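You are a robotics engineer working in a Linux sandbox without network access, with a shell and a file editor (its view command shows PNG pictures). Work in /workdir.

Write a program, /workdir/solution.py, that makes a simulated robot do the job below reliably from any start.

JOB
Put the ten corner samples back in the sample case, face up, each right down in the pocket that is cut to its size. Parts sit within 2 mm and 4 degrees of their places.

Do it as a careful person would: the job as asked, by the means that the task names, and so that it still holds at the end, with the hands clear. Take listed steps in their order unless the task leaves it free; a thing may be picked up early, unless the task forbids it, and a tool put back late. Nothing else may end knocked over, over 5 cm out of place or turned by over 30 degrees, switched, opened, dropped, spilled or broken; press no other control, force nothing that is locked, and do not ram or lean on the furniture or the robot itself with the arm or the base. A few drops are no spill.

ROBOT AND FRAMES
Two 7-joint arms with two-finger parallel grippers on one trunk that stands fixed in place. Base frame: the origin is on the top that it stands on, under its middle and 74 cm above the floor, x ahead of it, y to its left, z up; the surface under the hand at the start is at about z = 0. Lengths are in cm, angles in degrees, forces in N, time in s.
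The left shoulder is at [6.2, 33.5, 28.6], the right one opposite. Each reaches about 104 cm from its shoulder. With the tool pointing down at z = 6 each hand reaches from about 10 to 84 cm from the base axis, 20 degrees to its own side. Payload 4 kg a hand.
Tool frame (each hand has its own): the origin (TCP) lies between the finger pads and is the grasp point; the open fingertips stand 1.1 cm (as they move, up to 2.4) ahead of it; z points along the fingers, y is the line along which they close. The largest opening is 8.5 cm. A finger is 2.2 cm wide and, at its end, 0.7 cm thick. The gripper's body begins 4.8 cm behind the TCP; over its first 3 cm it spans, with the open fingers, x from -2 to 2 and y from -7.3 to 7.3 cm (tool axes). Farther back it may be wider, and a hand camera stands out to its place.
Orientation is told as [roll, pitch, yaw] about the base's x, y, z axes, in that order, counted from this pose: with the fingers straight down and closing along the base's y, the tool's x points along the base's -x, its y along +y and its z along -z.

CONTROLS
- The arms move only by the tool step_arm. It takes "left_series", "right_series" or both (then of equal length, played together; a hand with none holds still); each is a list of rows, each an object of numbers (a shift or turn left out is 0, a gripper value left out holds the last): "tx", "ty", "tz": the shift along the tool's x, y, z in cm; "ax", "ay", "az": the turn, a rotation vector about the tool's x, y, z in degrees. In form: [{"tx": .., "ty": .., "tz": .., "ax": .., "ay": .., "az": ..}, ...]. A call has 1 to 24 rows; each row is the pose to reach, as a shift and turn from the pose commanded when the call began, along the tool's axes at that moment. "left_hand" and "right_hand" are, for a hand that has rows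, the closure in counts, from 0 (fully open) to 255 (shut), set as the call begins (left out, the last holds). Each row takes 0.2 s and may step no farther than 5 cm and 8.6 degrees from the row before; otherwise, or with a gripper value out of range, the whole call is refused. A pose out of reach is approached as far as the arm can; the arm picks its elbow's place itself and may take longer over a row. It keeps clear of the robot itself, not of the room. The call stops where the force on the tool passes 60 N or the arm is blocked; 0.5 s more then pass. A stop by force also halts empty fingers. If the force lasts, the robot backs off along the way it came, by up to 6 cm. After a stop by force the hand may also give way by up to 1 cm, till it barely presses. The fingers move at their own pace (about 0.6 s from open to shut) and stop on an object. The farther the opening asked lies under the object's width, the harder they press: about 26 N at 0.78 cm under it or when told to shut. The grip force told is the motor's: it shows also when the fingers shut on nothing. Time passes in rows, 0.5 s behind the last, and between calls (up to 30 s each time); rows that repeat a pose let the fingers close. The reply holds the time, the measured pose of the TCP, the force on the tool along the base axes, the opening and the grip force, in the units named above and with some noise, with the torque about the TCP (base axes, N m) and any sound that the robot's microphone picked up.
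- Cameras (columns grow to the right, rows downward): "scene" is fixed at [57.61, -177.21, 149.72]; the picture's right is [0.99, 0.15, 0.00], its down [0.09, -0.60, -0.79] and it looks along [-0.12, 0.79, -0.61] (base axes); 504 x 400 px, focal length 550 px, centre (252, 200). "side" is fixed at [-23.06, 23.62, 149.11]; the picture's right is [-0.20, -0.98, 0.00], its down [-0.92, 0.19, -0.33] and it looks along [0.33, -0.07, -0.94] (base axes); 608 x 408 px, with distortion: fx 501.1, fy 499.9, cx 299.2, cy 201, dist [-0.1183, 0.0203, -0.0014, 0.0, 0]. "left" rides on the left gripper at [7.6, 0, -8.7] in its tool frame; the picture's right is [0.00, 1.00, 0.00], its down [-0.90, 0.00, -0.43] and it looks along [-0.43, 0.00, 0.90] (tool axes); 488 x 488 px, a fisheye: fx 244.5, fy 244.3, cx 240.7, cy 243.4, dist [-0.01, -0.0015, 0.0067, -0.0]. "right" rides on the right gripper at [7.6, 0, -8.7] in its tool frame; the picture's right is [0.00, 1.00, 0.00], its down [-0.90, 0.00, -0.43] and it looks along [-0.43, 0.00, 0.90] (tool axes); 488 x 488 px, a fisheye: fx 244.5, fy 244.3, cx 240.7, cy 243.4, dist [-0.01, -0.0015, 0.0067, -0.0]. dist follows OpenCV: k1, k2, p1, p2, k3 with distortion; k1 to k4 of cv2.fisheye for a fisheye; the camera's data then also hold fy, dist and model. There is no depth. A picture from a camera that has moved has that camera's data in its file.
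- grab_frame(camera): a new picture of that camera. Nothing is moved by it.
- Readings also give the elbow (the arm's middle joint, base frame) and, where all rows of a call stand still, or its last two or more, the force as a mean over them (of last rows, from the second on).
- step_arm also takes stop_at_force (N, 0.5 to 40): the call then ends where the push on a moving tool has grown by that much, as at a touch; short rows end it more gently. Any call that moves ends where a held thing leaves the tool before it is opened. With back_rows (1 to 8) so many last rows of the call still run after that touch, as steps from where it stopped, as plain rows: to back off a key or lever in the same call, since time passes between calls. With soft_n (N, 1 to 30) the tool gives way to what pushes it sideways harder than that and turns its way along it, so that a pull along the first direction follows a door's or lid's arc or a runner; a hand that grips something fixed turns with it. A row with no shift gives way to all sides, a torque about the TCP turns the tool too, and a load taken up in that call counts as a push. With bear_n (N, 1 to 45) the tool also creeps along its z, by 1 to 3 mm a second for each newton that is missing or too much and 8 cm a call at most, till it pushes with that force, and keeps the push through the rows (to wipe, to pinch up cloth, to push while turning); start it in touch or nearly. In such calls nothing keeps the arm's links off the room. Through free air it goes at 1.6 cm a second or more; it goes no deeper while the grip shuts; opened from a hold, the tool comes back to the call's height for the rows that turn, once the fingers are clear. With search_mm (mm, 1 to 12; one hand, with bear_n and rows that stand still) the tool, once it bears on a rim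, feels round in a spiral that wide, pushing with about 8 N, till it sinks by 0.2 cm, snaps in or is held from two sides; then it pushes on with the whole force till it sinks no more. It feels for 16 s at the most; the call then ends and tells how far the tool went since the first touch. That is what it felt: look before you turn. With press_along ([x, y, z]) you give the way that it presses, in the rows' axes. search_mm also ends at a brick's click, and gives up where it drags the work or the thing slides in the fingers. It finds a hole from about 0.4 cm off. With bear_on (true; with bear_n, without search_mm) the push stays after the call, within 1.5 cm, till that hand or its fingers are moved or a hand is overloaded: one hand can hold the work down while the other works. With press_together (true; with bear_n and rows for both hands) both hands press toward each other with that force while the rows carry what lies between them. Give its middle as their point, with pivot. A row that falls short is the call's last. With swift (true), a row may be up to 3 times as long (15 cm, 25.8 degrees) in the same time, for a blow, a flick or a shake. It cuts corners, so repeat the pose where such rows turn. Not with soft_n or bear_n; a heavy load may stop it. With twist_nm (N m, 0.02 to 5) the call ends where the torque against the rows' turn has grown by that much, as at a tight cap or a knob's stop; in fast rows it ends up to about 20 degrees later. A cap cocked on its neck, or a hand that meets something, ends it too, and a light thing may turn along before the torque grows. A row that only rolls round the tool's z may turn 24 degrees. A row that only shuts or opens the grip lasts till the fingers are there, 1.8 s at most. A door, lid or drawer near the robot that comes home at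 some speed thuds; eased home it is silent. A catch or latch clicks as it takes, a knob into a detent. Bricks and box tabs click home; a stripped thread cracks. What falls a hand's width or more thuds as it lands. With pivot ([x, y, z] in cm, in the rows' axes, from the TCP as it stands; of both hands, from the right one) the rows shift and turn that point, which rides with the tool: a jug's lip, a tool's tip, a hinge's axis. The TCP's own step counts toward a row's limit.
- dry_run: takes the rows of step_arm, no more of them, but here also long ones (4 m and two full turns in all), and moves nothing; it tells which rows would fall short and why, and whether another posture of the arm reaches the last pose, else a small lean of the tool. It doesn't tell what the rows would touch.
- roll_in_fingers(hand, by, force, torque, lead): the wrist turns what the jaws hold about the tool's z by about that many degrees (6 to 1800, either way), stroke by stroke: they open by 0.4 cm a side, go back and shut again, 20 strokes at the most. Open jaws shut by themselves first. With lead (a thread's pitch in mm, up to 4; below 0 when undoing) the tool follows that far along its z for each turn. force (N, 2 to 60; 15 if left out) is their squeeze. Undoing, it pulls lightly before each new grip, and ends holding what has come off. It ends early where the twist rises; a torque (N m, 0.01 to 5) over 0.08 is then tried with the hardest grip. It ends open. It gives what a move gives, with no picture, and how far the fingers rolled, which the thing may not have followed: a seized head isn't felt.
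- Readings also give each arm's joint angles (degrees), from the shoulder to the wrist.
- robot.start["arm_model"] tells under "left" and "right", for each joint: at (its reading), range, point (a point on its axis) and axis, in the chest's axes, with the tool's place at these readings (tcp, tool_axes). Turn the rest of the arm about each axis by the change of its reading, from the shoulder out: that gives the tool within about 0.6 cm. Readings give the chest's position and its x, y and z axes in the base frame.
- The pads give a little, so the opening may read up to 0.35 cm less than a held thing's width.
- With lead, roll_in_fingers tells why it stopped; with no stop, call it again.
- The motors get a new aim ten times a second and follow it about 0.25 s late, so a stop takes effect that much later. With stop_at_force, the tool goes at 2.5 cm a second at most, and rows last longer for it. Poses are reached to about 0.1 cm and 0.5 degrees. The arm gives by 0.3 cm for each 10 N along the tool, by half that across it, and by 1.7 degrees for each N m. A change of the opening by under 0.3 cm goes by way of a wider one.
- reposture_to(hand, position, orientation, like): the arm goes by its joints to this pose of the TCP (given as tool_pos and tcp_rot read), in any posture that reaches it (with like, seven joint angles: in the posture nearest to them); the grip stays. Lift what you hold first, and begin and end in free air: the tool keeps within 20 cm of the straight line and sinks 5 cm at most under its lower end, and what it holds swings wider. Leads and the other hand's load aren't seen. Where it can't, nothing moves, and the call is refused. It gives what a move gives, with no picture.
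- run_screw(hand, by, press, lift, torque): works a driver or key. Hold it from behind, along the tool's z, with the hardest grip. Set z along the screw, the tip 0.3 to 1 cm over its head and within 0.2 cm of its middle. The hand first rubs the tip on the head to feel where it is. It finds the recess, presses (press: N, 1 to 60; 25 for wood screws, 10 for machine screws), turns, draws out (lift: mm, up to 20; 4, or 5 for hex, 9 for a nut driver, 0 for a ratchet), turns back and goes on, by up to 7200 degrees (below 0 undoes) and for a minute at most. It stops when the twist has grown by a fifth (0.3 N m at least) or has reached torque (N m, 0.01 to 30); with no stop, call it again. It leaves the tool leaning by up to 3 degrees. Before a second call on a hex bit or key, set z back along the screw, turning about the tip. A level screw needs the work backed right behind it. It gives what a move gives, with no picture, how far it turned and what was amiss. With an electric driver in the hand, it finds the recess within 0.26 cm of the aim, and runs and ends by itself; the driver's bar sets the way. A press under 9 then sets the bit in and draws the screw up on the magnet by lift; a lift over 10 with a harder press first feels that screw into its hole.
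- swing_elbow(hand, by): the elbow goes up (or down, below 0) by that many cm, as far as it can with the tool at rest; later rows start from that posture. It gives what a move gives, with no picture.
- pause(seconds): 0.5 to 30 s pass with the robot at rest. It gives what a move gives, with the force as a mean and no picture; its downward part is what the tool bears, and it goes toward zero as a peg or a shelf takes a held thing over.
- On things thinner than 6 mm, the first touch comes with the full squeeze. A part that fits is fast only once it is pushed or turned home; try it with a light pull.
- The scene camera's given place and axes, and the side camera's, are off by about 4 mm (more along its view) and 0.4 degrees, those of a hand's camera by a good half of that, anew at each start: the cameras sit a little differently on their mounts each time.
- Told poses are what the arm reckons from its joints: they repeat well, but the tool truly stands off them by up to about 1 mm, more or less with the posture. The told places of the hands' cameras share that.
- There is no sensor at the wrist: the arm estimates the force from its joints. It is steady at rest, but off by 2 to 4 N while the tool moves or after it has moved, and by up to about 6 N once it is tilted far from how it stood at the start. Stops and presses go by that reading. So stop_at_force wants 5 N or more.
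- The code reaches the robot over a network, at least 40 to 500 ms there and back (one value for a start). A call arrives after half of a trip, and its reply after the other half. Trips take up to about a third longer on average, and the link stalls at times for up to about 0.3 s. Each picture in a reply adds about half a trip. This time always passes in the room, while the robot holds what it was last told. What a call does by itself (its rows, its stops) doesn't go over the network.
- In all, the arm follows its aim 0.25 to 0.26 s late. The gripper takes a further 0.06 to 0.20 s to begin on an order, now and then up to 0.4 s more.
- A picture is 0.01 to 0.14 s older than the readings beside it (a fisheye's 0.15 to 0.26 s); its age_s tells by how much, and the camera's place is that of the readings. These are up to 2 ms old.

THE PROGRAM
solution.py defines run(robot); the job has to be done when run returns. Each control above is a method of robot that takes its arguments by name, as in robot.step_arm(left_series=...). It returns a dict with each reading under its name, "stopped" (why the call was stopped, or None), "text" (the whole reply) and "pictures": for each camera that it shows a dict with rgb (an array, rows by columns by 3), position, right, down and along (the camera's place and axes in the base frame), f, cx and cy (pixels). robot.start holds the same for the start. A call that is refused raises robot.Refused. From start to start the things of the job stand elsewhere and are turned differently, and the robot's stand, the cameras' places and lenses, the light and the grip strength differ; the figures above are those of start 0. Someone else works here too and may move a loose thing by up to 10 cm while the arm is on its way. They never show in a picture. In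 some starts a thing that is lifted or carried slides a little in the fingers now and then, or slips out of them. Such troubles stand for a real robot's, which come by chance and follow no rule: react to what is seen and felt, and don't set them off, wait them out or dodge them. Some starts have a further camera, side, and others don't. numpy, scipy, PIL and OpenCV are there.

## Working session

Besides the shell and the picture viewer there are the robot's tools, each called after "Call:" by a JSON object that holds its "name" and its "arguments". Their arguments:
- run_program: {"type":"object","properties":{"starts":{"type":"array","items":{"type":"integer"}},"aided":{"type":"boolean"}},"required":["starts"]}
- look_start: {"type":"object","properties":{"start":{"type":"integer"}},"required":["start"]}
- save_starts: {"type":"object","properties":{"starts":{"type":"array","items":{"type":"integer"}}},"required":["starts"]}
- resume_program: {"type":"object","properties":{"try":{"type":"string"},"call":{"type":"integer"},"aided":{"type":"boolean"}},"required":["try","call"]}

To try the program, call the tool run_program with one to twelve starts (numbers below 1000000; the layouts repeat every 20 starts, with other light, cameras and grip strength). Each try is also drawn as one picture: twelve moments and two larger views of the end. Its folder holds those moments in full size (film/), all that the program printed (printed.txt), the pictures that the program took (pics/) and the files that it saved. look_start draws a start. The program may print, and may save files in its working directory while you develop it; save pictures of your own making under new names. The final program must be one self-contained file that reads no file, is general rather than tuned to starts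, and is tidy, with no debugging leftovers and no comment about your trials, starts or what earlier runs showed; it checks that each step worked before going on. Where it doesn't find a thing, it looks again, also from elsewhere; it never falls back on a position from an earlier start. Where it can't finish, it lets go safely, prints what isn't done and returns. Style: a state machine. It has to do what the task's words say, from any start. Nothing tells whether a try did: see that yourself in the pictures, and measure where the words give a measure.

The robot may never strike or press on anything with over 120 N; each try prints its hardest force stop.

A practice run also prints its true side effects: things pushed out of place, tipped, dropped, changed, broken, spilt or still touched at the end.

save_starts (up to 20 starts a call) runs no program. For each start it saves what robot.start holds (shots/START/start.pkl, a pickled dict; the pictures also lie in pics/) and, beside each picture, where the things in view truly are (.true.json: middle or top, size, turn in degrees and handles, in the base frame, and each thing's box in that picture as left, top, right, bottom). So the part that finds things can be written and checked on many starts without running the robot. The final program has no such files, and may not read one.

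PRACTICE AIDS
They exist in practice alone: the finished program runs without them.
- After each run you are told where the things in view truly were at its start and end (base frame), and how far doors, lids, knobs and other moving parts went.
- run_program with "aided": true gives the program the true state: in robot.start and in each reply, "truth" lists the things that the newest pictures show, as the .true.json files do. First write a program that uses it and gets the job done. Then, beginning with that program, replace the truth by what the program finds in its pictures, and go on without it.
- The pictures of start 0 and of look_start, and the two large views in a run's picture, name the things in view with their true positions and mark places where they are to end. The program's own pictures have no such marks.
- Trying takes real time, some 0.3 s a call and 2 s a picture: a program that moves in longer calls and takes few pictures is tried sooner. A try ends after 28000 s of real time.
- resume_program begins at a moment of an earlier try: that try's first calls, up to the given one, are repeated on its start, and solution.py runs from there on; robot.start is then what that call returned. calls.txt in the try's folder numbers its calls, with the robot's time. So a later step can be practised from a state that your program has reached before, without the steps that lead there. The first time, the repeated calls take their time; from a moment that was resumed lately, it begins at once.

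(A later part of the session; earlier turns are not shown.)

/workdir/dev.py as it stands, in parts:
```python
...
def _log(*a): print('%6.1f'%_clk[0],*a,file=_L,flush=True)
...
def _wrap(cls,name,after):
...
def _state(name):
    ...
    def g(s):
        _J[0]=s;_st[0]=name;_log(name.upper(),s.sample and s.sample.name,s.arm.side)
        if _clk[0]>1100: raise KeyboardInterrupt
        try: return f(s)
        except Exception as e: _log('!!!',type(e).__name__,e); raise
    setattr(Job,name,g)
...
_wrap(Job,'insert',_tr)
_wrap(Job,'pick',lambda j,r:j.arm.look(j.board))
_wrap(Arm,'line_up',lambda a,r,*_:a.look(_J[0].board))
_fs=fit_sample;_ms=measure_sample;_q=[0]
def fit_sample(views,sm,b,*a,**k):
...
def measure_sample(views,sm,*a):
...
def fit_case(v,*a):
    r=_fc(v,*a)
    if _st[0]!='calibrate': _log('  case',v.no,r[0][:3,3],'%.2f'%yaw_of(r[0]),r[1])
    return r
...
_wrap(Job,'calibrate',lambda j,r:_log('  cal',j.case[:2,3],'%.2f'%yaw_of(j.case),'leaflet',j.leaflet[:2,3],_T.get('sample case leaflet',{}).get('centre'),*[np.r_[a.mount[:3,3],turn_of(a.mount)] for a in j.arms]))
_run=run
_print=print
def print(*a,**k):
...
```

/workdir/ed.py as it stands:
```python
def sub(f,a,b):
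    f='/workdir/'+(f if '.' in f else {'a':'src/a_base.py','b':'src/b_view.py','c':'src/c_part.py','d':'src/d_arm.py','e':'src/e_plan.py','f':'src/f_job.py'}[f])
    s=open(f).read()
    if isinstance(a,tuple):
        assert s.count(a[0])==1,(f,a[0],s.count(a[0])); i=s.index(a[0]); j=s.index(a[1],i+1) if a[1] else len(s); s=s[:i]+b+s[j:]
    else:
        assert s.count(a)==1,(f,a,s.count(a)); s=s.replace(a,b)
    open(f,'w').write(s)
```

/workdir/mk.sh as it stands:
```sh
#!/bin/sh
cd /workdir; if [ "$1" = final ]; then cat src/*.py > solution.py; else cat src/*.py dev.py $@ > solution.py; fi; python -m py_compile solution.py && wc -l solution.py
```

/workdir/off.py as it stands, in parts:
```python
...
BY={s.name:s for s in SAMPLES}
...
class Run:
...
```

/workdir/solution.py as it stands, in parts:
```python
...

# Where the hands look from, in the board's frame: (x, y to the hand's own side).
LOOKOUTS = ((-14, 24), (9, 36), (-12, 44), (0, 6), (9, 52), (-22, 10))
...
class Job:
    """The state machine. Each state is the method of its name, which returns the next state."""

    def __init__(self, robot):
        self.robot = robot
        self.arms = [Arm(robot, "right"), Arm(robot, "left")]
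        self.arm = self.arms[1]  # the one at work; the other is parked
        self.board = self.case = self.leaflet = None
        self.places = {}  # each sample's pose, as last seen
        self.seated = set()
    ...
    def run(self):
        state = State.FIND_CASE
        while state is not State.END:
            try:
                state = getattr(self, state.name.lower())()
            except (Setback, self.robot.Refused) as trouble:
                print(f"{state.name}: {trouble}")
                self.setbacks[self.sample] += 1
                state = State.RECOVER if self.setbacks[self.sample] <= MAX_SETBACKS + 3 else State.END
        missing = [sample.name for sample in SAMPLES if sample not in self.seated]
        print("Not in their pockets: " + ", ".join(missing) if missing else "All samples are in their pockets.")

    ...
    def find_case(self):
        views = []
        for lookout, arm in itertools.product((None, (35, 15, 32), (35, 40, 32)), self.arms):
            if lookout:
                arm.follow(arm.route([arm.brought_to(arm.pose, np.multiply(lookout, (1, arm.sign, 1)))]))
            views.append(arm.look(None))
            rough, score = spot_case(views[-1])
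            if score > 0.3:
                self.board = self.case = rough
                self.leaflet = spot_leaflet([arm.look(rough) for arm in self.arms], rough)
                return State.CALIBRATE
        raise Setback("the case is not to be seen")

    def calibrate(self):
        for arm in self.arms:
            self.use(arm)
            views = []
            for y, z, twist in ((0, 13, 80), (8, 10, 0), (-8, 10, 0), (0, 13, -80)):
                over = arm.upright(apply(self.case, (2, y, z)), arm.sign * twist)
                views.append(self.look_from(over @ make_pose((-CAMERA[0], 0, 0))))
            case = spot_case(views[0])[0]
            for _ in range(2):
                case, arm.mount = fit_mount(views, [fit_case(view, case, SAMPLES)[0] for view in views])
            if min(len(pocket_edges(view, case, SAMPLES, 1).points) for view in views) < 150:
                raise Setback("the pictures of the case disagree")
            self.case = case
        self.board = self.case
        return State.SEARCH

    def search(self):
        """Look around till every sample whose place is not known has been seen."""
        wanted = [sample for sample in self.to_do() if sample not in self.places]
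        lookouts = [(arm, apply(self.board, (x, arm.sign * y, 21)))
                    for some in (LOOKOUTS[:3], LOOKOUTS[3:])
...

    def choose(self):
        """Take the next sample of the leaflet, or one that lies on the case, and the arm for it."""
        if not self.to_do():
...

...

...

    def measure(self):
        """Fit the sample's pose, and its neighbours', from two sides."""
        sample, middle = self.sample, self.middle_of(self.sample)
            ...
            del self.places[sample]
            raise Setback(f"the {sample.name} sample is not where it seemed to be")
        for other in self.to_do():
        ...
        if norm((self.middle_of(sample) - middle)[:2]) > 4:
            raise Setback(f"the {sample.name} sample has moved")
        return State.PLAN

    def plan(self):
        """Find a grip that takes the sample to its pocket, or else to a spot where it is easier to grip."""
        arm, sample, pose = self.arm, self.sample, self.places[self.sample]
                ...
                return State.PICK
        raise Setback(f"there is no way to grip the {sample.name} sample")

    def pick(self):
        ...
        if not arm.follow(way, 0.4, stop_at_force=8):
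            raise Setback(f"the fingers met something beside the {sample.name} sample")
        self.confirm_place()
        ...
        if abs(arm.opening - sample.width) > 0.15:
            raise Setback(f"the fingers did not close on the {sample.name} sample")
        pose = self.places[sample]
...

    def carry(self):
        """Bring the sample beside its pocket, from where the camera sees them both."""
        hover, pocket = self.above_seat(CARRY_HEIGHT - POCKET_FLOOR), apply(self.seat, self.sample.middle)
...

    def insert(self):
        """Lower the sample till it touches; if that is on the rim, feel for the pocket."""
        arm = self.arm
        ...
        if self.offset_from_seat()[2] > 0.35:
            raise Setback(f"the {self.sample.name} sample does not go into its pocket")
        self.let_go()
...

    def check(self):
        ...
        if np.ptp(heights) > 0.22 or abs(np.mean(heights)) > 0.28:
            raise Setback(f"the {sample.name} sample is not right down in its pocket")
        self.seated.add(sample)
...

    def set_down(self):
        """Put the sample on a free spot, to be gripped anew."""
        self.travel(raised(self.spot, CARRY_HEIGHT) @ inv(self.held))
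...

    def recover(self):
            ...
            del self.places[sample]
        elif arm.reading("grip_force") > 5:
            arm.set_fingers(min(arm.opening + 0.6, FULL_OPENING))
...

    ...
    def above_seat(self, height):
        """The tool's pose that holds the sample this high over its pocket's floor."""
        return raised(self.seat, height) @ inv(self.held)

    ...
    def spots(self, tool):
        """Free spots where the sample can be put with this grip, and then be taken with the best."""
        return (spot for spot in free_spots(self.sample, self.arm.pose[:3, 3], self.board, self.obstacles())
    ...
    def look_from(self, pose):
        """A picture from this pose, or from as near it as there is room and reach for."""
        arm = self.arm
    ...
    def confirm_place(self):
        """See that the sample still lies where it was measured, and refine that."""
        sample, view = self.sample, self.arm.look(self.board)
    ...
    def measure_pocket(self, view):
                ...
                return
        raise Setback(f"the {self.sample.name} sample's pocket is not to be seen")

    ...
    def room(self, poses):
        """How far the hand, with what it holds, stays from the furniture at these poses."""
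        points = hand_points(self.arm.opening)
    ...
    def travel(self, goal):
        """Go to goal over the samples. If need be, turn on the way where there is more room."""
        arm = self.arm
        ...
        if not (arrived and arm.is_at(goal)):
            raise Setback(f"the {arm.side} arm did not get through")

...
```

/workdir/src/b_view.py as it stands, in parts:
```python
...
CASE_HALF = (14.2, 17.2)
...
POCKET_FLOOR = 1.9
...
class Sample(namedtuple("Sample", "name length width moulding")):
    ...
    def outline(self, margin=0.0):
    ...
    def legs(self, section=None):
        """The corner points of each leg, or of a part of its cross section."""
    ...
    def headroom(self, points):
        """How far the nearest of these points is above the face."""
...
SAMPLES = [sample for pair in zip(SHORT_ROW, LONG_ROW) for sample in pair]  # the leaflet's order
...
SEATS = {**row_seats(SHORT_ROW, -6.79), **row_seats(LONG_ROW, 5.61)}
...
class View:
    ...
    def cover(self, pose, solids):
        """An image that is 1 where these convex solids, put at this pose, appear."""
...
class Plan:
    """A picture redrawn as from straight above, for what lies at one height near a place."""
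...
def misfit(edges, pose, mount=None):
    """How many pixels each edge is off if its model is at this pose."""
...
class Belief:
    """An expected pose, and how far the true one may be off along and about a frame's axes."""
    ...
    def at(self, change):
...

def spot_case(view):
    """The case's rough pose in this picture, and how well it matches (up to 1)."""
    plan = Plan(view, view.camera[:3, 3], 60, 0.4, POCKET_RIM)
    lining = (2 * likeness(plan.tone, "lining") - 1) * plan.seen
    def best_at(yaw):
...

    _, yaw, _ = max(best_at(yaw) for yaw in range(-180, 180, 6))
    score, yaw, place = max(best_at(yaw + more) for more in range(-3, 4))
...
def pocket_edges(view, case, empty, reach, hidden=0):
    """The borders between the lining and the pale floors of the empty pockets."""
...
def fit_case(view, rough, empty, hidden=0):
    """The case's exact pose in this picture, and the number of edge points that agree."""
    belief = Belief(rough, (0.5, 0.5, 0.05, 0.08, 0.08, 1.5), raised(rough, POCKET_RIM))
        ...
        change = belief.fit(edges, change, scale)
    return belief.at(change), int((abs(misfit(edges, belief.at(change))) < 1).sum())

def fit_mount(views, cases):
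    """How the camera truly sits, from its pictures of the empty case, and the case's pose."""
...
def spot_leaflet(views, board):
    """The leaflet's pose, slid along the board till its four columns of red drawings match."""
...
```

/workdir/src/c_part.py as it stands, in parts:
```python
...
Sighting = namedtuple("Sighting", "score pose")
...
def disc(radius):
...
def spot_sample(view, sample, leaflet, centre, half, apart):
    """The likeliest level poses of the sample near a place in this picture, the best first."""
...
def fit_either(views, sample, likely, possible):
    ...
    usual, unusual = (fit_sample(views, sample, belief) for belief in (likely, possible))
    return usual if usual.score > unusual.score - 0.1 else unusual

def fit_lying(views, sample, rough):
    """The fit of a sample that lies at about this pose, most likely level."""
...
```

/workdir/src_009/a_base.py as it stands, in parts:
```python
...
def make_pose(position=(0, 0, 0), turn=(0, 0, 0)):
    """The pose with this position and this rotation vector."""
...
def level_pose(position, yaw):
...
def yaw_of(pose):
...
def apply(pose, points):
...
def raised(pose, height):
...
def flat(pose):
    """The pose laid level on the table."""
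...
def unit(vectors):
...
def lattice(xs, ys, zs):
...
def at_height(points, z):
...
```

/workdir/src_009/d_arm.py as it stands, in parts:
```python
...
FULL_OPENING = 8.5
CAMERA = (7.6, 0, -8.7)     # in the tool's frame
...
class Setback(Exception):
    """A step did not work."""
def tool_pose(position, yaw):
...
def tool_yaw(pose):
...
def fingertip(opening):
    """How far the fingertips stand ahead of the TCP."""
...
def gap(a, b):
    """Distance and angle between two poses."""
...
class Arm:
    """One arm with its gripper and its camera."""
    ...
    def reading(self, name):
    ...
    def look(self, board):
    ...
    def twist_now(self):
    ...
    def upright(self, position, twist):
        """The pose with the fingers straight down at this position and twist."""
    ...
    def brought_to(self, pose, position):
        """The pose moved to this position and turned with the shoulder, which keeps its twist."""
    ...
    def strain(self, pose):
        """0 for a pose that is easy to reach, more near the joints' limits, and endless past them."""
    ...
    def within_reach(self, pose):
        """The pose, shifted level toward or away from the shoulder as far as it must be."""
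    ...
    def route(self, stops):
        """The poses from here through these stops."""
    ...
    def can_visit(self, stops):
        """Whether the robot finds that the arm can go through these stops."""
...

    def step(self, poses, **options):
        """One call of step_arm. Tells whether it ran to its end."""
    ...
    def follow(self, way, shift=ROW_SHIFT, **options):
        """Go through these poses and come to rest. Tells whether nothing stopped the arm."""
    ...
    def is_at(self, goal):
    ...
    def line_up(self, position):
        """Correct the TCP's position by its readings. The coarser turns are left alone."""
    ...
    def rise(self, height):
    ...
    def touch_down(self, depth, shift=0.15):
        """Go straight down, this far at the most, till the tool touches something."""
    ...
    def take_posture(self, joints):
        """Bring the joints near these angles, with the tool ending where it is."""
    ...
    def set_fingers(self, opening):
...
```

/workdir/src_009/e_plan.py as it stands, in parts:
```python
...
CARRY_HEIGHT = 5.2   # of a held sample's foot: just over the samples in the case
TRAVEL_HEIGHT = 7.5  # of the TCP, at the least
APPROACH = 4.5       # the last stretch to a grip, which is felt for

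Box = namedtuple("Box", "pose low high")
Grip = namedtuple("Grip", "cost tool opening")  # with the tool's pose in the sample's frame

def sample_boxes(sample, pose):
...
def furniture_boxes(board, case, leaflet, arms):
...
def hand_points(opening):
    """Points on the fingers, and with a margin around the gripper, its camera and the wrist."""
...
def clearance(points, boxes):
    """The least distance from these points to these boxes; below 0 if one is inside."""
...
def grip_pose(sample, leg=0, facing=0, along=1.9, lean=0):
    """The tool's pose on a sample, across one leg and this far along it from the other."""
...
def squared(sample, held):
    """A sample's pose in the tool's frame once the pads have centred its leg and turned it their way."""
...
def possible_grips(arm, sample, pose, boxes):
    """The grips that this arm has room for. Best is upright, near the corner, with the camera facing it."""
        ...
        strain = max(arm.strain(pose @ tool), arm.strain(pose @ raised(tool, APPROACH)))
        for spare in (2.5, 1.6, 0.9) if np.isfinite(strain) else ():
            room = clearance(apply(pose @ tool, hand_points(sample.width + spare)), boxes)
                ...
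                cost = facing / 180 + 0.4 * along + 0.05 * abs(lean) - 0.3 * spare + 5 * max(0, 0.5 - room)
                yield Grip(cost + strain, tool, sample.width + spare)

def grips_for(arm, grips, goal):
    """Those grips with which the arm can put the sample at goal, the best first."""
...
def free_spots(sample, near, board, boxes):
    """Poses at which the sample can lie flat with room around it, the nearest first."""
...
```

```bash
cd /workdir && python - <<'E'
from ed import sub
sub('c','unusual.score - 0.1 ','unusual.score - 0.07 ')
sub('b',('def spot_case(view):','    plan = Plan(view, view.camera'),'''def spot_case(view, expected_yaw=0, leeway=180):
    """The case's rough pose in this picture, and how well it matches (up to 1)."""
''')
sub('b','max(best_at(yaw) for yaw in range(-180, 180, 6))','max(best_at(expected_yaw + more) for more in range(-leeway, leeway, 6))')
sub('d','''    def step(self, poses''','''    def leaning_to(self, places):
        """Poses that put the shut fingertips on these places, with the least lean that reaches them all."""
        yaw = tool_yaw(self.upright(places[0], np.clip(self.twist_now(), -130, 130)))
        axis = np.cross((0, 0, 1), unit((places[0] - self.shoulder) * (1, 1, 0)))
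        for lean in sorted(range(-24, 25, 3), key=abs):
            poses = [make_pose(place, lean * axis) @ tool_pose((0, 0, fingertip(0)), yaw) for place in places]
            if all(np.isfinite(self.strain(pose)) for pose in poses):
                return poses
        raise Setback(f"the {self.side} arm cannot reach there")

    def step(self, poses''')
sub('e','Grip = namedtuple("Grip", "cost tool opening")','Grip = namedtuple("Grip", "cost leg tool opening")')
sub('e','yield Grip(cost + strain, tool,','yield Grip(cost + strain, leg, tool,')
sub('e','(2.5, 1.6, 0.9)','(2.5, 1.6, 0.9, 0.6)')
sub('e','''APPROACH = 4.5       # the last stretch to a grip, which is felt for
''','''APPROACH = 4.5       # the last stretch to a grip, which is felt for
SHUT_TIPS = lattice(np.linspace(-1.1, 1.1, 23), np.linspace(-0.7, 0.7, 15), [fingertip(0)])
''')
E
cat > src/f_job.py <<'E'
# ---------------------------------------------------------------------------- the job

GOOD_CASE = 0.3  # the least scores that count as seeing a thing
GOOD_SPOT = 0.5
GOOD_FIT = 0.5
SURE_FIT = 0.8
TRIES_IN_A_ROW = 3  # with one sample, before the others get their turn
MAX_TRIES = 12

PARKED_HAND = (36, 46, 24)  # with y to its own side
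PARKED_JOINTS = [-22, 7, 0, 112, 0, 61, 90]

# Where the hands look from, in the board's frame: (x, y to the hand's own side).
LOOKOUTS = ((-14, 24), (9, 36), (-12, 44))
FURTHER_LOOKOUTS = ((0, 6), (9, 52), (-22, 10))


class State(Enum):
    FIND_CASE = auto()
    CALIBRATE = auto()
    SEARCH = auto()
    CHOOSE = auto()
    MEASURE = auto()
    PLAN = auto()
    PICK = auto()
    CARRY = auto()
    INSERT = auto()
    CHECK = auto()
    SET_DOWN = auto()
    RECOVER = auto()
    REVIEW = auto()
    FINISH = auto()
    END = auto()


class Job:
    """The state machine. Each state is the method of its name, which returns the next state."""

    def __init__(self, robot):
        self.arms = [Arm(robot, "right"), Arm(robot, "left")]
        self.arm = self.arms[1]  # the one at work; the other is parked
        self.board = self.case = self.leaflet = None
        self.places = {}  # each sample's pose, as last seen
        self.seated = {}  # the samples that are right down in their pockets, with the arm that put them there
        self.felt_again = set()
        self.review_due = False
        self.setbacks = Counter()  # by sample
        self.failures = Counter()  # by sample, arm and gripped leg
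        self.false_leads = []
        self.sample = None  # the one being worked on
        self.views = []
        self.grip = None
        self.spot = None  # where it is to be put down for a better grip, if anywhere
        self.held = None  # its pose in the tool's frame, while it is in the fingers

    def run(self):
        state = State.FIND_CASE
        while state is not State.END:
            try:
                state = getattr(self, state.name.lower())()
            except Exception as trouble:  # whatever it is, the hand must still let go safely
                print(f"{state.name}: {trouble}")
                self.count_setback()
                excess = self.setbacks[self.sample] - MAX_TRIES
                state = State.RECOVER if excess <= 3 else State.FINISH if excess <= 5 else State.END
        missing = [sample.name for sample in SAMPLES if sample not in self.seated]
        print("Not in their pockets: " + ", ".join(missing) if missing else "All samples are in their pockets.")

    def count_setback(self):
        self.setbacks[self.sample] += 1
        self.failures[self.sample, self.arm, self.grip and self.grip.leg] += 1
        self.review_due |= self.sample is not None and self.setbacks[self.sample] % TRIES_IN_A_ROW == 0

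    # ------------------------------------------------------------------------ states

    def find_case(self):
        """Find the case, and the leaflet behind it, which the hands must keep off."""
        for lookout, arm in itertools.product((None, (35, 40, 32), (35, 15, 32)), self.arms):
            if lookout:
                arm.follow(arm.route([arm.brought_to(arm.pose, np.multiply(lookout, (1, arm.sign, 1)))]))
            rough, score = spot_case(arm.look(None))
            if score > GOOD_CASE:
                self.leaflet = spot_leaflet([arm.look(rough) for arm in self.arms], rough)
                self.board = self.case = rough
                return State.CALIBRATE
        raise Setback("the case is not to be seen")

    def calibrate(self):
        """Learn how each camera sits on its hand, and the case's exact pose."""
        for arm in self.arms:
            self.use(arm)
            views = self.look_at_case()
            case = spot_case(views[0])[0]
            for _ in range(2):
                case, arm.mount = fit_mount(views, [fit_case(view, case, SAMPLES) for view in views])
            if min(len(pocket_edges(view, case, SAMPLES, 1).points) for view in views) < 150:
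                arm.mount = np.eye(4)
                raise Setback("the pictures of the case disagree")
            self.case = case
        self.board = self.case
        return State.SEARCH

    def search(self):
        """Look around till every sample whose place is not known has been seen."""
        wanted = [sample for sample in self.to_do() if sample not in self.places]
        arms = sorted(self.arms, key=lambda arm: arm is not self.arm)
        lookouts = [(arm, apply(self.board, (x, arm.sign * y, 21)))
                    for some in (LOOKOUTS, FURTHER_LOOKOUTS) for arm in arms for x, y in some]
        if self.sample:
            lookouts.insert(0, (self.arm, at_height(self.arm.pose[:2, 3], 21)))
        at_least = 1 if len(wanted) == 1 else len(arms) * len(LOOKOUTS)
        best = {}
        for count, (arm, position) in enumerate(lookouts, 1):
            self.use(arm)
            view = self.look_from(arm.upright(position, self.viewing_twist()))
            for sample in wanted:
                sighting = self.likeliest(view, sample)
                if sample not in best or sighting.score > best[sample].score:
                    best[sample] = sighting
                    self.places[sample] = sighting.pose
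            if count >= at_least and min(score for score, _ in best.values()) > GOOD_SPOT:
                break
        return State.CHOOSE

    def choose(self):
        """Take the next sample of the leaflet, or one that lies on the case, and the arm for it."""
        def urgency(sample):
            return -(self.setbacks[sample] // TRIES_IN_A_ROW), self.on_case(self.middle_of(sample))

        def effort(arm):
            costs = [grip.cost for grip in grips_for(arm, self.grips_of(arm), self.seat)]
            distance = norm(self.middle_of(self.sample) - arm.shoulder)
            return min(costs + [3]) + 0.03 * distance + 0.5 * self.failures[self.sample, arm, None]

        self.grip = None
        if self.review_due or not self.to_do():
            return State.REVIEW
        if any(sample not in self.places for sample in self.to_do()):
            return State.SEARCH
        self.sample = max(self.to_do(), key=urgency)
        self.use(min(self.arms, key=effort))
        return State.MEASURE

    def measure(self):
        """Fit the sample's pose, and its neighbours', from two sides."""
        sample, middle = self.sample, self.middle_of(self.sample)
        self.arm.set_fingers(FULL_OPENING)
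        over = self.arm.upright(at_height(middle[:2], max(10, middle[2] + 7)), self.viewing_twist())
        self.views = [self.look_from(over @ make_pose(shift)) for shift in ((-7, -4, 0), (-2, 4, 0))]
        if not self.refit(sample, GOOD_FIT):
            self.false_leads.append((sample, middle))
            del self.places[sample]
            raise Setback(f"the {sample.name} sample is not where it seemed to be")
        for other in self.to_do():
            if other is not sample and norm(self.middle_of(other) - self.middle_of(sample)) < 14:
                self.refit(other, SURE_FIT)
        if norm((self.middle_of(sample) - middle)[:2]) > 4:
            raise Setback(f"the {sample.name} sample needs a closer look")
        return State.PLAN

    def plan(self):
        """Find a grip that takes the sample to its pocket, or else to a spot where it is easier to grip."""
        arm, sample, pose = self.arm, self.sample, self.places[self.sample]
        grips = sorted(self.grips_of(arm), key=lambda grip: grip.cost)
        direct = [(grip, self.seat, None) for grip in grips_for(arm, grips, self.seat)[:15]]
        by_a_spot = ((grip, spot, spot) for grip in grips[:15]
                     for spot in itertools.islice(self.spots(grip.tool), 1))
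        for grip, goal, spot in itertools.chain(direct, by_a_spot):
            above = raised(grip.tool, APPROACH)
            if arm.can_visit([pose @ above, pose @ grip.tool, pose @ above, goal @ above, goal @ grip.tool]):
                self.grip, self.spot = grip, spot
                return State.PICK
        raise Setback(f"there is no way to grip the {sample.name} sample")

    def pick(self):
        """Feel the way down to the grip, shut the fingers and lift the sample."""
        arm, sample, grip = self.arm, self.sample, self.grip
        self.travel(self.places[sample] @ raised(grip.tool, APPROACH))
        self.confirm_place()
        arm.set_fingers(grip.opening)
        way = [self.places[sample] @ raised(grip.tool, height) for height in (APPROACH - 1, 0)]
        arm.follow(way, 0.4, stop_at_force=8)
        if gap(arm.pose, way[-1])[0] > 0.3:
            raise Setback(f"the fingers met something beside the {sample.name} sample")
        self.confirm_place()
        arm.set_fingers(0)
        if abs(arm.opening - sample.width) > 0.15:
            raise Setback(f"the fingers did not close on the {sample.name} sample")
        pose = self.places[sample]
        self.held = inv(arm.pose) @ pose
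        height = max(CARRY_HEIGHT, pose[2, 3] + 1.5)
        lifted = level_pose((*pose[:2, 3], height), yaw_of(pose)) @ inv(self.held)
        arm.follow([raised(arm.pose, 1.5), arm.within_reach(lifted)], 1.0)
        self.check_hold()
        return State.CARRY if self.spot is None else State.SET_DOWN

    def carry(self):
        """Bring the sample beside its pocket, from where the camera sees them both."""
        hover, pocket = self.above_seat(CARRY_HEIGHT - POCKET_FLOOR), apply(self.seat, self.sample.middle)
        camera, ahead = apply(hover, CAMERA), hover[:3, 2]
        aim = camera + ahead * (pocket - camera)[2] / ahead[2]
        view = self.look_from(make_pose(pocket - aim) @ hover)
        self.measure_hold(view)
        self.measure_pocket(view)
        return State.INSERT

    def insert(self):
        """Lower the sample till it touches; if that is on the rim, feel for the pocket."""
        arm = self.arm
        self.travel(self.above_seat(CARRY_HEIGHT - POCKET_FLOOR))
        arm.follow([self.above_seat(1.1)], 0.5, stop_at_force=8)
        if self.offset_from_seat()[2] > 1.5:
            self.review_due = True
            raise Setback(f"something is in the way of the {self.sample.name} sample")
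        arm.line_up(arm.pose[:3, 3] - self.offset_from_seat() + (0, 0, 1.1))
        arm.touch_down(1.7)
        self.check_hold()
        if self.offset_from_seat()[2] > 0.3:
            arm.step([arm.pose] * 3, bear_n=8, search_mm=3)
            self.check_hold()
        if self.offset_from_seat()[2] > 0.35:
            raise Setback(f"the {self.sample.name} sample does not go into its pocket")
        self.let_go()
        return State.CHECK

    def check(self):
        """Touch the sample's corner and both its ends, and feel whether all three are right down."""
        arm, sample = self.arm, self.sample
        arm.set_fingers(0)
        ridge, end = max(0.5, sample.ridge), sample.length - 1
        places = apply(self.seat, at_height(((end, ridge), (ridge, ridge), (ridge, end)), sample.height + 1.2))
        starts, heights = arm.leaning_to(places), []
        self.travel(raised(starts[0], 1))
        for start in starts:
            arm.follow([raised(arm.pose, max(0, start[2, 3] - arm.pose[2, 3])), start], 1.2)
            arm.touch_down(1.8, 0.2)
            heights.append(sample.headroom(apply(inv(self.seat) @ arm.pose, SHUT_TIPS)))
        arm.rise(2)
        if np.ptp(heights) > 0.2 or abs(np.mean(heights)) > 0.25:
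            raise Setback(f"the {sample.name} sample is not right down in its pocket")
        self.seated[sample] = arm
        return State.CHOOSE

    def set_down(self):
        """Put the sample on a free spot, to be gripped anew."""
        self.travel(raised(self.spot, CARRY_HEIGHT - self.spot[2, 3]) @ inv(self.held))
        self.put_down()
        self.count_setback()
        return State.CHOOSE

    def recover(self):
        """Free the hand after a step that did not work."""
        arm, sample = self.arm, self.sample
        arm.step([arm.pose])
        if sample is None:
            return State.FIND_CASE
        if self.is_holding():
            spots = itertools.islice(self.spots(inv(self.held)), 0, 60, 4)
            self.spot = next((spot for spot in spots if arm.can_visit([spot @ inv(self.held)])), self.places[sample])
            return State.SET_DOWN
        if self.held is not None:
            self.held = None
            del self.places[sample]
        elif arm.reading("grip_force") > 5:
            arm.set_fingers(min(arm.opening + 0.6, FULL_OPENING))
        arm.rise(max(0, 10 - arm.pose[2, 3]))
        return State.CHOOSE

    def review(self):
        """Look the case over. A sample that may no longer be in its place is felt once more."""
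        if self.review_due:
            self.review_due = False
            self.park()
            self.places = {sample: pose for sample, pose in self.places.items() if sample not in self.to_do()}
        views = self.look_at_case()
        rough, score = spot_case(views[0], yaw_of(self.case), 45)
        distance, angle = gap(rough, self.case)
        if score > GOOD_CASE and (distance > 1 or angle > 3):
            self.move_case(rough)
        for sample, arm in list(self.seated.items()):
            if sample not in self.felt_again and not self.looks_seated(views, sample):
                self.felt_again.add(sample)
                self.sample = sample
                del self.seated[sample]
                self.use(arm)
                return State.CHECK
        return State.CHOOSE if self.to_do() else State.FINISH

    def finish(self):
        if self.is_holding():
            self.put_down()
        if self.case is not None:
            self.park()
        return State.END

    # ------------------------------------------------------------------------ what is known

    def to_do(self):
        return [sample for sample in SAMPLES if sample not in self.seated and self.setbacks[sample] < MAX_TRIES]

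    @property
    def seat(self):
        return self.case @ SEATS[self.sample]

    def move_case(self, case):
        self.case = case
        self.places.update({sample: case @ SEATS[sample] for sample in self.seated})

    def above_seat(self, height):
        """The tool's pose that holds the sample this high over its pocket's floor."""
        return raised(self.seat, height) @ inv(self.held)

    def offset_from_seat(self):
        foot = self.sample.middle * (1, 1, 0)
        return apply(self.arm.pose @ self.held, foot) - apply(self.seat, foot)

    def middle_of(self, sample):
        return apply(self.places[sample], sample.middle)

    def on_case(self, position):
        return (abs(apply(inv(self.case), position)[:2]) < CASE_HALF).all()

    def furniture(self):
        return furniture_boxes(self.board, self.case, self.leaflet, self.arms)

    def obstacles(self):
        return self.furniture() + [box for sample, pose in self.places.items() if sample is not self.sample
                                   for box in sample_boxes(sample, pose)]

    def grips_of(self, arm):
        """This arm's grips on the sample; those on a leg that failed before cost more."""
        return [grip._replace(cost=grip.cost + 0.3 * self.failures[self.sample, arm, grip.leg])
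                for grip in possible_grips(arm, self.sample, self.places[self.sample], self.obstacles())]

    def spots(self, tool):
        """Free spots where the sample can be put with this grip, and then be taken with the best."""
        return (spot for spot in free_spots(self.sample, self.arm.pose[:3, 3], self.board, self.obstacles())
                if self.arm.strain(spot @ tool) == self.arm.strain(spot @ grip_pose(self.sample)) == 0
                and self.room([spot @ raised(tool, APPROACH)]) > 2)

    # ------------------------------------------------------------------------ looking

    def viewing_twist(self):
        """Which way round the hand looks: another after each look that failed."""
        return self.arm.sign * (-100, -40, 80)[self.failures[self.sample, self.arm, None] % 3]

    def look_from(self, pose):
        """A picture from this pose, or from as near it as there is room and reach for."""
        arm = self.arm
        back = make_pose(unit((arm.shoulder - pose[:3, 3]) * (1, 1, 0)))
        for _ in range(25):
            if self.room([arm.within_reach(pose)]) > 1:
                break
            pose = back @ pose
        self.travel(arm.within_reach(pose))
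        return arm.look(self.board)

    def look_at_case(self):
        """Four pictures of the case from different sides; the first shows all of it."""
        arm = self.arm
        arm.set_fingers(FULL_OPENING)
        cameras = [arm.upright(apply(self.case, (2, y, z)), arm.sign * twist)
                   for y, z, twist in ((0, 13, 80), (8, 10, 0), (-8, 10, 0), (0, 13, -80))]
        return [self.look_from(camera @ make_pose((-CAMERA[0], 0, 0))) for camera in cameras]

    def likeliest(self, view, sample):
        """The best sighting of the sample in this picture, with doubt on places that are taken or have misled."""
        taken = [self.middle_of(other) for other in self.places
                 if other in self.seated or (sample.name == "silver" and other is not sample)]
        doubtful = 2 * taken + [place for other, place in self.false_leads if other is sample]

        def doubt(pose):
            return 0.2 * sum(norm((apply(pose, sample.middle) - place)[:2]) < 3 for place in doubtful)

        centres = [at_height(view.camera[:2, 3], height) for height in ((2.0, 4.5) if self.sample else (2.0,))]
        return max((Sighting(score - doubt(pose), pose) for centre in centres
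                    for score, pose in spot_sample(view, sample, self.leaflet, centre, 28, 4)),
                   key=lambda sighting: sighting.score)

    def refit(self, sample, least):
        """Fit a sample near where it was last seen. Tells whether it was found."""
        middle = self.middle_of(sample)
        heights = (3.6, 5.0) if self.on_case(middle) else (2.0,)
        score, pose = max((measure_sample(self.views, sample, self.leaflet, at_height(middle[:2], height))
                           for height in heights), key=lambda sighting: sighting.score)
        if score > least:
            self.places[sample] = pose
        return score > least

    def confirm_place(self):
        """See that the sample still lies where it was measured, and refine that."""
        sample, view = self.sample, self.arm.look(self.board)
        self.views.append(view)
        pose = fit_lying(self.views, sample, self.places[sample]).pose
        if fit_sample([view], sample, Belief(pose, (0.05, 0.05, 0.05, 0.5, 0.5, 0.5), pose)).score < 0.4:
            raise Setback(f"the {sample.name} sample has moved")
        self.places[sample] = pose

    def measure_hold(self, view):
        """Fit how the sample sits in the fingers: as it was gripped, or slid and tipped along their pads."""
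        sample, tool = self.sample, self.arm.pose
        gripped, pads = tool @ squared(sample, self.held), tool @ make_pose((0, 0, 2))
        score, pose = max((fit_sample([view], sample, Belief(gripped, (slide, 0.04, slide / 2, 0.5, tip, 0.25), pads))
                           for slide, tip in ((0.3, 3), (0.1, 0.8))), key=lambda sighting: sighting.score)
        if score < 0.3 or abs(self.arm.opening - sample.width) > 0.3:
            raise Setback(f"the {sample.name} sample sits badly in the fingers")
        self.held = inv(tool) @ pose

    def measure_pocket(self, view):
        """Fit the case anew in the picture that shows the held sample, so that the camera's errors cancel."""
        empty = [sample for sample in SAMPLES if sample not in self.seated]
        hidden = cv2.dilate(view.cover(self.arm.pose @ self.held, self.sample.legs()), disc(3))
        case = fit_case(view, flat(self.case), empty, hidden)
        if len(pocket_edges(view, case, [self.sample], 1, hidden).points) < 4 * self.sample.length:
            self.review_due = True
            raise Setback(f"the {self.sample.name} sample's pocket is not to be seen")
        self.move_case(case)

    def looks_seated(self, views, sample):
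        seat = self.case @ SEATS[sample]
        score, pose = fit_lying(views, sample, seat)
        corners = at_height(sample.outline(), sample.height)
        return score > 0.4 and norm(apply(pose, corners) - apply(seat, corners), axis=1).max() < 0.4

    # ------------------------------------------------------------------------ moving

    def use(self, arm):
        if arm is not self.arm:
            self.park()
            self.arm = arm

    def park(self):
        arm = self.arm
        self.travel(arm.upright(np.multiply(PARKED_HAND, (1, arm.sign, 1)), -90 * arm.sign))
        arm.take_posture(PARKED_JOINTS)

    def room(self, poses):
        """How far the hand, with what it holds, stays from the furniture at these poses."""
        points = hand_points(self.arm.opening)
        if self.held is not None:
            points = np.r_[points, apply(self.held, np.concatenate(self.sample.legs()))]
        return clearance(np.concatenate([apply(pose, points) for pose in poses]), self.furniture())

    def travel(self, goal):
        """Go to goal over the samples. If need be, turn on the way where there is more room."""
        arm = self.arm
        ends = [raised(end, self.lack_of_height(end)) for end in (arm.pose, goal)]
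        roomy = [arm.brought_to(end, np.r_[np.clip(end[0, 3], 24, self.board[0, 3] + 7), end[1:3, 3]])
                 for end in ends]
        ways = arm.route(ends + [goal]), arm.route([ends[0], *roomy, ends[1], goal])
        arrived = arm.follow(max(ways, key=lambda way: min(self.room(way), 1)))
        if self.held is not None:
            self.check_hold()
        if not (arrived and arm.is_at(goal)):
            raise Setback(f"the {arm.side} arm did not get through")

    def lack_of_height(self, tool):
        """How far the tool must rise from this pose to pass over the samples."""
        if self.held is None:
            return max(0, TRAVEL_HEIGHT - tool[2, 3])
        return max(0, CARRY_HEIGHT - apply(tool @ self.held, at_height(self.sample.outline(), 0))[:, 2].min())

    def is_holding(self):
        return self.held is not None and self.arm.opening > self.sample.width / 2

    def check_hold(self):
        if not self.is_holding():
            raise Setback(f"the {self.sample.name} sample has slipped out")

    def put_down(self):
        self.arm.touch_down(CARRY_HEIGHT + 0.6, 0.3)
        self.check_hold()
        self.let_go()

    def let_go(self):
        arm = self.arm
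        self.places[self.sample], self.held = arm.pose @ self.held, None
        arm.set_fingers(self.sample.width + 0.6)
        arm.rise(APPROACH)


def run(robot):
    Job(robot).run()
E
python - <<'E'
from ed import sub
sub('b','''"""The case's exact pose in this picture, and the number of edge points that agree."""''','''"""The case's exact pose in this picture."""''')
sub('b','    return belief.at(change), int((abs(misfit(edges, belief.at(change))) < 1).sum())','    return belief.at(change)')
sub('dev.py',"r[0][:3,3],'%.2f'%yaw_of(r[0]),r[1])","r[:3,3],'%.2f'%yaw_of(r),len(pocket_edges(v,r,[_J[0].sample],1,*a[2:]).points))")
sub('dev.py','_clk[0]>1100','_clk[0]>1800')
sub('dev.py',"_wrap(Job,'pick',lambda j,r:j.arm.look(j.board))\n_wrap(Arm,'line_up',lambda a,r,*_:a.look(_J[0].board))\n","")
sub('dev.py',"except Exception as e: _log('!!!',type(e).__name__,e); raise","except Exception as e: _log('!!!',type(e).__name__,e,'' if isinstance(e,Setback) else _tb.format_exc()); raise")
sub('dev.py',"_run=run\n","_sc=spot_case\ndef spot_case(v,*a):\n    r=_sc(v,*a);_log('  spotcase',v.no,r[0][:2,3],'%.1f %.2f'%(yaw_of(r[0]),r[1]));return r\n_wrap(Job,'looks_seated',lambda j,r,v,sm:_log('  looks',sm.name,r))\n_run=run\n")
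E
cat > t16.py <<'E'
from off import *
from multiprocessing import Pool
def one(d):
    out=[];R=Run(d)
    for i,m in enumerate(R.S):
        if m['tag']!='carry': continue
        sm=BY[m['name']];v=R.view(i)
        empty=[s for s in SAMPLES if s.name not in m['seated']]
        hid=cv2.dilate(v.cover(m['pose']@m['held'],sm.legs()),disc(3))
        c=fit_case(v,flat(m['case']),empty,hid)
        out.append((round(len(pocket_edges(v,c,[sm],1,hid).points)/sm.length,1),d[5:],i,sm.name))
    return out
if __name__=='__main__':
    O=sorted(sum(Pool(2).map(one,sorted(glob.glob('runs/00[79]*'))),[]));print(O[:8],O[len(O)//2],O[-1])
E
OMP_NUM_THREADS=1 python t16.py; ./mk.sh
```

```text
[(5.2, '009_start1', 38, 'gilt'), (5.2, '009_start2', 30, 'gilt'), (5.2, '009_start7', 65, 'walnut'), (5.3, '007_start1', 23, 'red'), (5.3, '007_start1', 31, 'gilt'), (5.3, '007_start15', 104, 'gilt'), (5.3, '007_start15', 112, 'gilt'), (5.3, '007_start15', 120, 'gilt')] (5.7, '009_start15', 137, 'cherry') (6.7, '009_start2', 99, 'cherry')
1510 solution.py
```

Call:
{"name": "run_program", "arguments": {"starts": [19,5,14,36], "aided": true}}

```text
start 19: the program ran to its end; ended at 1048 s after 510 calls; force stops 0; side effects: none; picture: runs/010_start19/film.png
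truly, at the start (base frame, cm): gilt corner sample middle [24.3, -41.5, 2.0], turned 45.0 degrees; walnut corner sample middle [37.5, 5.5, 1.9], turned -135.0 degrees; black corner sample middle [34.5, 25.9, 2.0], turned -93.0 degrees; oak corner sample middle [35.7, -56.0, 1.8], turned -120.0 degrees; silver corner sample middle [15.8, 20.1, 1.8], turned 102.0 degrees; red corner sample middle [24.3, 5.7, 1.9], turned -135.0 degrees; white corner sample middle [39.9, -42.1, 1.8], turned 137.0 degrees; blue corner sample middle [47.9, -54.2, 1.8], turned -25.0 degrees; green corner sample middle [49.3, 20.6, 1.9], turned 137.0 degrees; cherry corner sample middle [20.9, -63.0, 2.1], turned 110.0 degrees; sample case leaflet middle [60.2, -18.1, 13.3], turned -90.0 degrees; sample case middle [32.5, -18.0, 1.8], turned -90.0 degrees; cream work board middle [32.5, -18.0, 0.5], turned -90.0 degrees
truly, at the end (base frame, cm): gilt corner sample middle [37.2, -9.3, 3.0], turned -136.0 degrees; walnut corner sample middle [37.1, -15.6, 2.9], turned -136.0 degrees; black corner sample middle [37.0, -21.5, 3.0], turned -136.0 degrees; oak corner sample middle [36.9, -26.9, 2.8], turned -136.0 degrees; silver corner sample middle [36.7, -31.8, 2.8], turned -136.0 degrees; red corner sample middle [24.9, -8.0, 2.9], turned -136.0 degrees; white corner sample middle [24.8, -14.0, 2.8], turned -136.0 degrees; blue corner sample middle [24.6, -19.6, 2.8], turned -136.0 degrees; green corner sample middle [24.5, -24.7, 3.0], turned -136.0 degrees; cherry corner sample middle [24.5, -29.3, 3.0], turned -136.0 degrees; sketchbook middle [22.0, 73.0, 14.7], turned -2.0 degrees; screw press platen middle [52.0, 76.0, 23.4], slid to 0.0 (shut 0.0, open 6.0); sample case middle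 [31.5, -18.2, 1.8], turned -91.0 degrees; cream work board middle [32.5, -18.0, 0.5], turned -90.0 degrees; sample case leaflet middle [60.2, -18.1, 13.3], turned -90.0 degrees
truly, parts that move: screw press platen slides from 0 (shut) to 60 (open) mm: 0 at the start, 0 to 0 on the way, 0 at the end; screw press bar turns from 0 (shut) to 200 (open) degrees: 0 at the start, 0 to 0 on the way, 0 at the end
All samples are in their pockets.

start 5: the program ran to its end; ended at 755 s after 389 calls; force stops 0; side effects: none; picture: runs/010_start5/film.png
truly, at the start (base frame, cm): gilt corner sample middle [29.3, -31.5, 2.0], turned 45.0 degrees; walnut corner sample middle [52.5, 20.8, 1.6], turned 179.0 degrees; black corner sample middle [38.5, 29.0, 2.0], turned -45.0 degrees; oak corner sample middle [38.5, -45.0, 1.8], turned -45.0 degrees; silver corner sample middle [22.4, 28.9, 1.8], turned 165.0 degrees; red corner sample middle [32.2, 16.4, 1.9], turned -81.0 degrees; white corner sample middle [42.5, -31.7, 1.8], turned 45.0 degrees; blue corner sample middle [53.8, -37.5, 1.8], turned -7.0 degrees; green corner sample middle [55.1, 36.8, 2.0], turned 73.0 degrees; cherry corner sample middle [25.9, -53.1, 1.6], turned 18.0 degrees; sample case leaflet middle [64.5, -8.0, 13.3], turned -90.0 degrees; sample case middle [37.5, -8.0, 1.8], turned -90.0 degrees; cream work board middle [37.5, -8.0, 0.5], turned -90.0 degrees
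truly, at the end (base frame, cm): gilt corner sample middle [42.6, 1.0, 3.0], turned -137.0 degrees; walnut corner sample middle [42.3, -5.4, 2.9], turned -137.0 degrees; black corner sample middle [42.2, -11.3, 3.0], turned -137.0 degrees; oak corner sample middle [42.0, -16.6, 2.8], turned -137.0 degrees; silver corner sample middle [41.8, -21.5, 2.8], turned -137.0 degrees; red corner sample middle [30.2, 2.5, 2.9], turned -137.0 degrees; white corner sample middle [30.0, -3.6, 2.8], turned -137.0 degrees; blue corner sample middle [29.8, -9.2, 2.8], turned -137.0 degrees; green corner sample middle [29.7, -14.3, 3.0], turned -138.0 degrees; cherry corner sample middle [29.5, -18.9, 3.0], turned -137.0 degrees; sketchbook middle [27.0, 83.0, 14.7], turned -2.0 degrees; sample case middle [36.7, -7.8, 1.8], turned -92.0 degrees; cream work board middle [37.5, -8.0, 0.5], turned -90.0 degrees
truly, parts that move: screw press platen slides from 0 (shut) to 60 (open) mm: 0 at the start, 0 to 0 on the way, 0 at the end
All samples are in their pockets.

start 14: the program ran to its end; ended at 998 s after 518 calls; force stops 0; side effects: none; picture: runs/010_start14/film.png
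truly, at the start (base frame, cm): gilt corner sample middle [29.3, -31.5, 2.0], turned 45.0 degrees; walnut corner sample middle [42.5, 15.5, 1.9], turned -135.0 degrees; black corner sample middle [37.5, 33.5, 2.0], turned -9.0 degrees; oak corner sample middle [36.4, -52.0, 1.8], turned -100.0 degrees; silver corner sample middle [19.8, 31.9, 1.4], turned -132.0 degrees; red corner sample middle [23.7, 17.9, 1.9], turned -151.0 degrees; white corner sample middle [45.2, -34.6, 1.8], turned 170.0 degrees; blue corner sample middle [49.2, -52.8, 1.6], turned 33.0 degrees; green corner sample middle [52.8, 35.8, 1.6], turned -140.0 degrees; cherry corner sample middle [25.1, -53.9, 1.6], turned 169.0 degrees; sample case leaflet middle [64.5, -8.0, 13.3], turned -90.0 degrees; sample case middle [37.5, -8.0, 1.8], turned -90.0 degrees; cream work board middle [37.5, -8.0, 0.5], turned -90.0 degrees
truly, at the end (base frame, cm): gilt corner sample middle [47.3, 9.3, 3.0], turned -136.0 degrees; walnut corner sample middle [47.2, 3.0, 2.9], turned -136.0 degrees; black corner sample middle [47.1, -2.8, 3.0], turned -136.0 degrees; oak corner sample middle [47.0, -8.2, 2.8], turned -136.0 degrees; silver corner sample middle [46.9, -13.2, 2.8], turned -136.0 degrees; red corner sample middle [34.8, 10.6, 2.9], turned -136.0 degrees; white corner sample middle [34.8, 4.6, 2.8], turned -135.0 degrees; blue corner sample middle [34.7, -1.0, 2.8], turned -136.0 degrees; green corner sample middle [34.7, -6.1, 3.0], turned -136.0 degrees; cherry corner sample middle [34.7, -10.7, 3.0], turned -136.0 degrees; sketchbook middle [27.0, 83.0, 14.7], turned -2.0 degrees; cream work board middle [37.5, -8.0, 0.5], turned -90.0 degrees
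truly, parts that move: screw press platen slides from 0 (shut) to 60 (open) mm: 0 at the start, 0 to 0 on the way, 0 at the end
All samples are in their pockets.

start 36: the program ran to its end; ended at 886 s after 430 calls; force stops 0; side effects: none; picture: runs/010_start36/film.png
truly, at the start (base frame, cm): gilt corner sample middle [29.3, -41.5, 2.0], turned 45.0 degrees; walnut corner sample middle [42.5, 5.5, 1.9], turned -135.0 degrees; black corner sample middle [41.3, 19.0, 2.0], turned -69.0 degrees; oak corner sample middle [30.8, -54.0, 1.8], turned -176.0 degrees; silver corner sample middle [20.1, 22.8, 1.4], turned -127.0 degrees; red corner sample middle [29.3, 5.7, 1.9], turned -135.0 degrees; white corner sample middle [42.5, -41.7, 1.8], turned 45.0 degrees; blue corner sample middle [49.5, -55.0, 1.8], turned -45.0 degrees; green corner sample middle [53.9, 23.0, 2.0], turned -99.0 degrees; cherry corner sample middle [7.2, -45.7, 1.1], turned 146.0 degrees; sample case leaflet middle [64.5, -18.0, 13.3], turned -90.0 degrees; sample case middle [37.5, -18.0, 1.8], turned -90.0 degrees; cream work board middle [37.5, -18.0, 0.5], turned -90.0 degrees
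truly, at the end (base frame, cm): gilt corner sample middle [43.1, -9.1, 3.0], turned -135.0 degrees; walnut corner sample middle [43.2, -15.5, 2.9], turned -135.0 degrees; black corner sample middle [43.1, -21.4, 3.0], turned -135.0 degrees; oak corner sample middle [43.2, -26.7, 2.8], turned -135.0 degrees; silver corner sample middle [43.1, -31.6, 2.8], turned -135.0 degrees; red corner sample middle [30.7, -7.9, 2.9], turned -135.0 degrees; white corner sample middle [30.7, -14.0, 2.8], turned -135.0 degrees; blue corner sample middle [30.7, -19.6, 2.8], turned -135.0 degrees; green corner sample middle [30.8, -24.8, 3.0], turned -135.0 degrees; cherry corner sample middle [30.8, -29.3, 3.0], turned -135.0 degrees; sketchbook middle [27.0, 73.0, 14.7], turned -2.0 degrees; sample case middle [37.5, -18.1, 1.8], turned -90.0 degrees; screw press platen middle [57.0, 76.0, 23.4], slid to 0.0 (shut 0.0, open 6.0); cream work board middle [37.5, -18.0, 0.5], turned -90.0 degrees; screw press bar middle [57.0, 76.0, 44.1], turned to 0.0 degrees (shut 0.0, open 200.0); sample case leaflet middle [64.5, -18.0, 13.3], turned -90.0 degrees
truly, parts that move: screw press platen slides from 0 (shut) to 60 (open) mm: 0 at the start, 0 to 0 on the way, 0 at the end; screw press bar turns from 0 (shut) to 200 (open) degrees: 0 at the start, 0 to 0 on the way, 0 at the end
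All samples are in their pockets.
```

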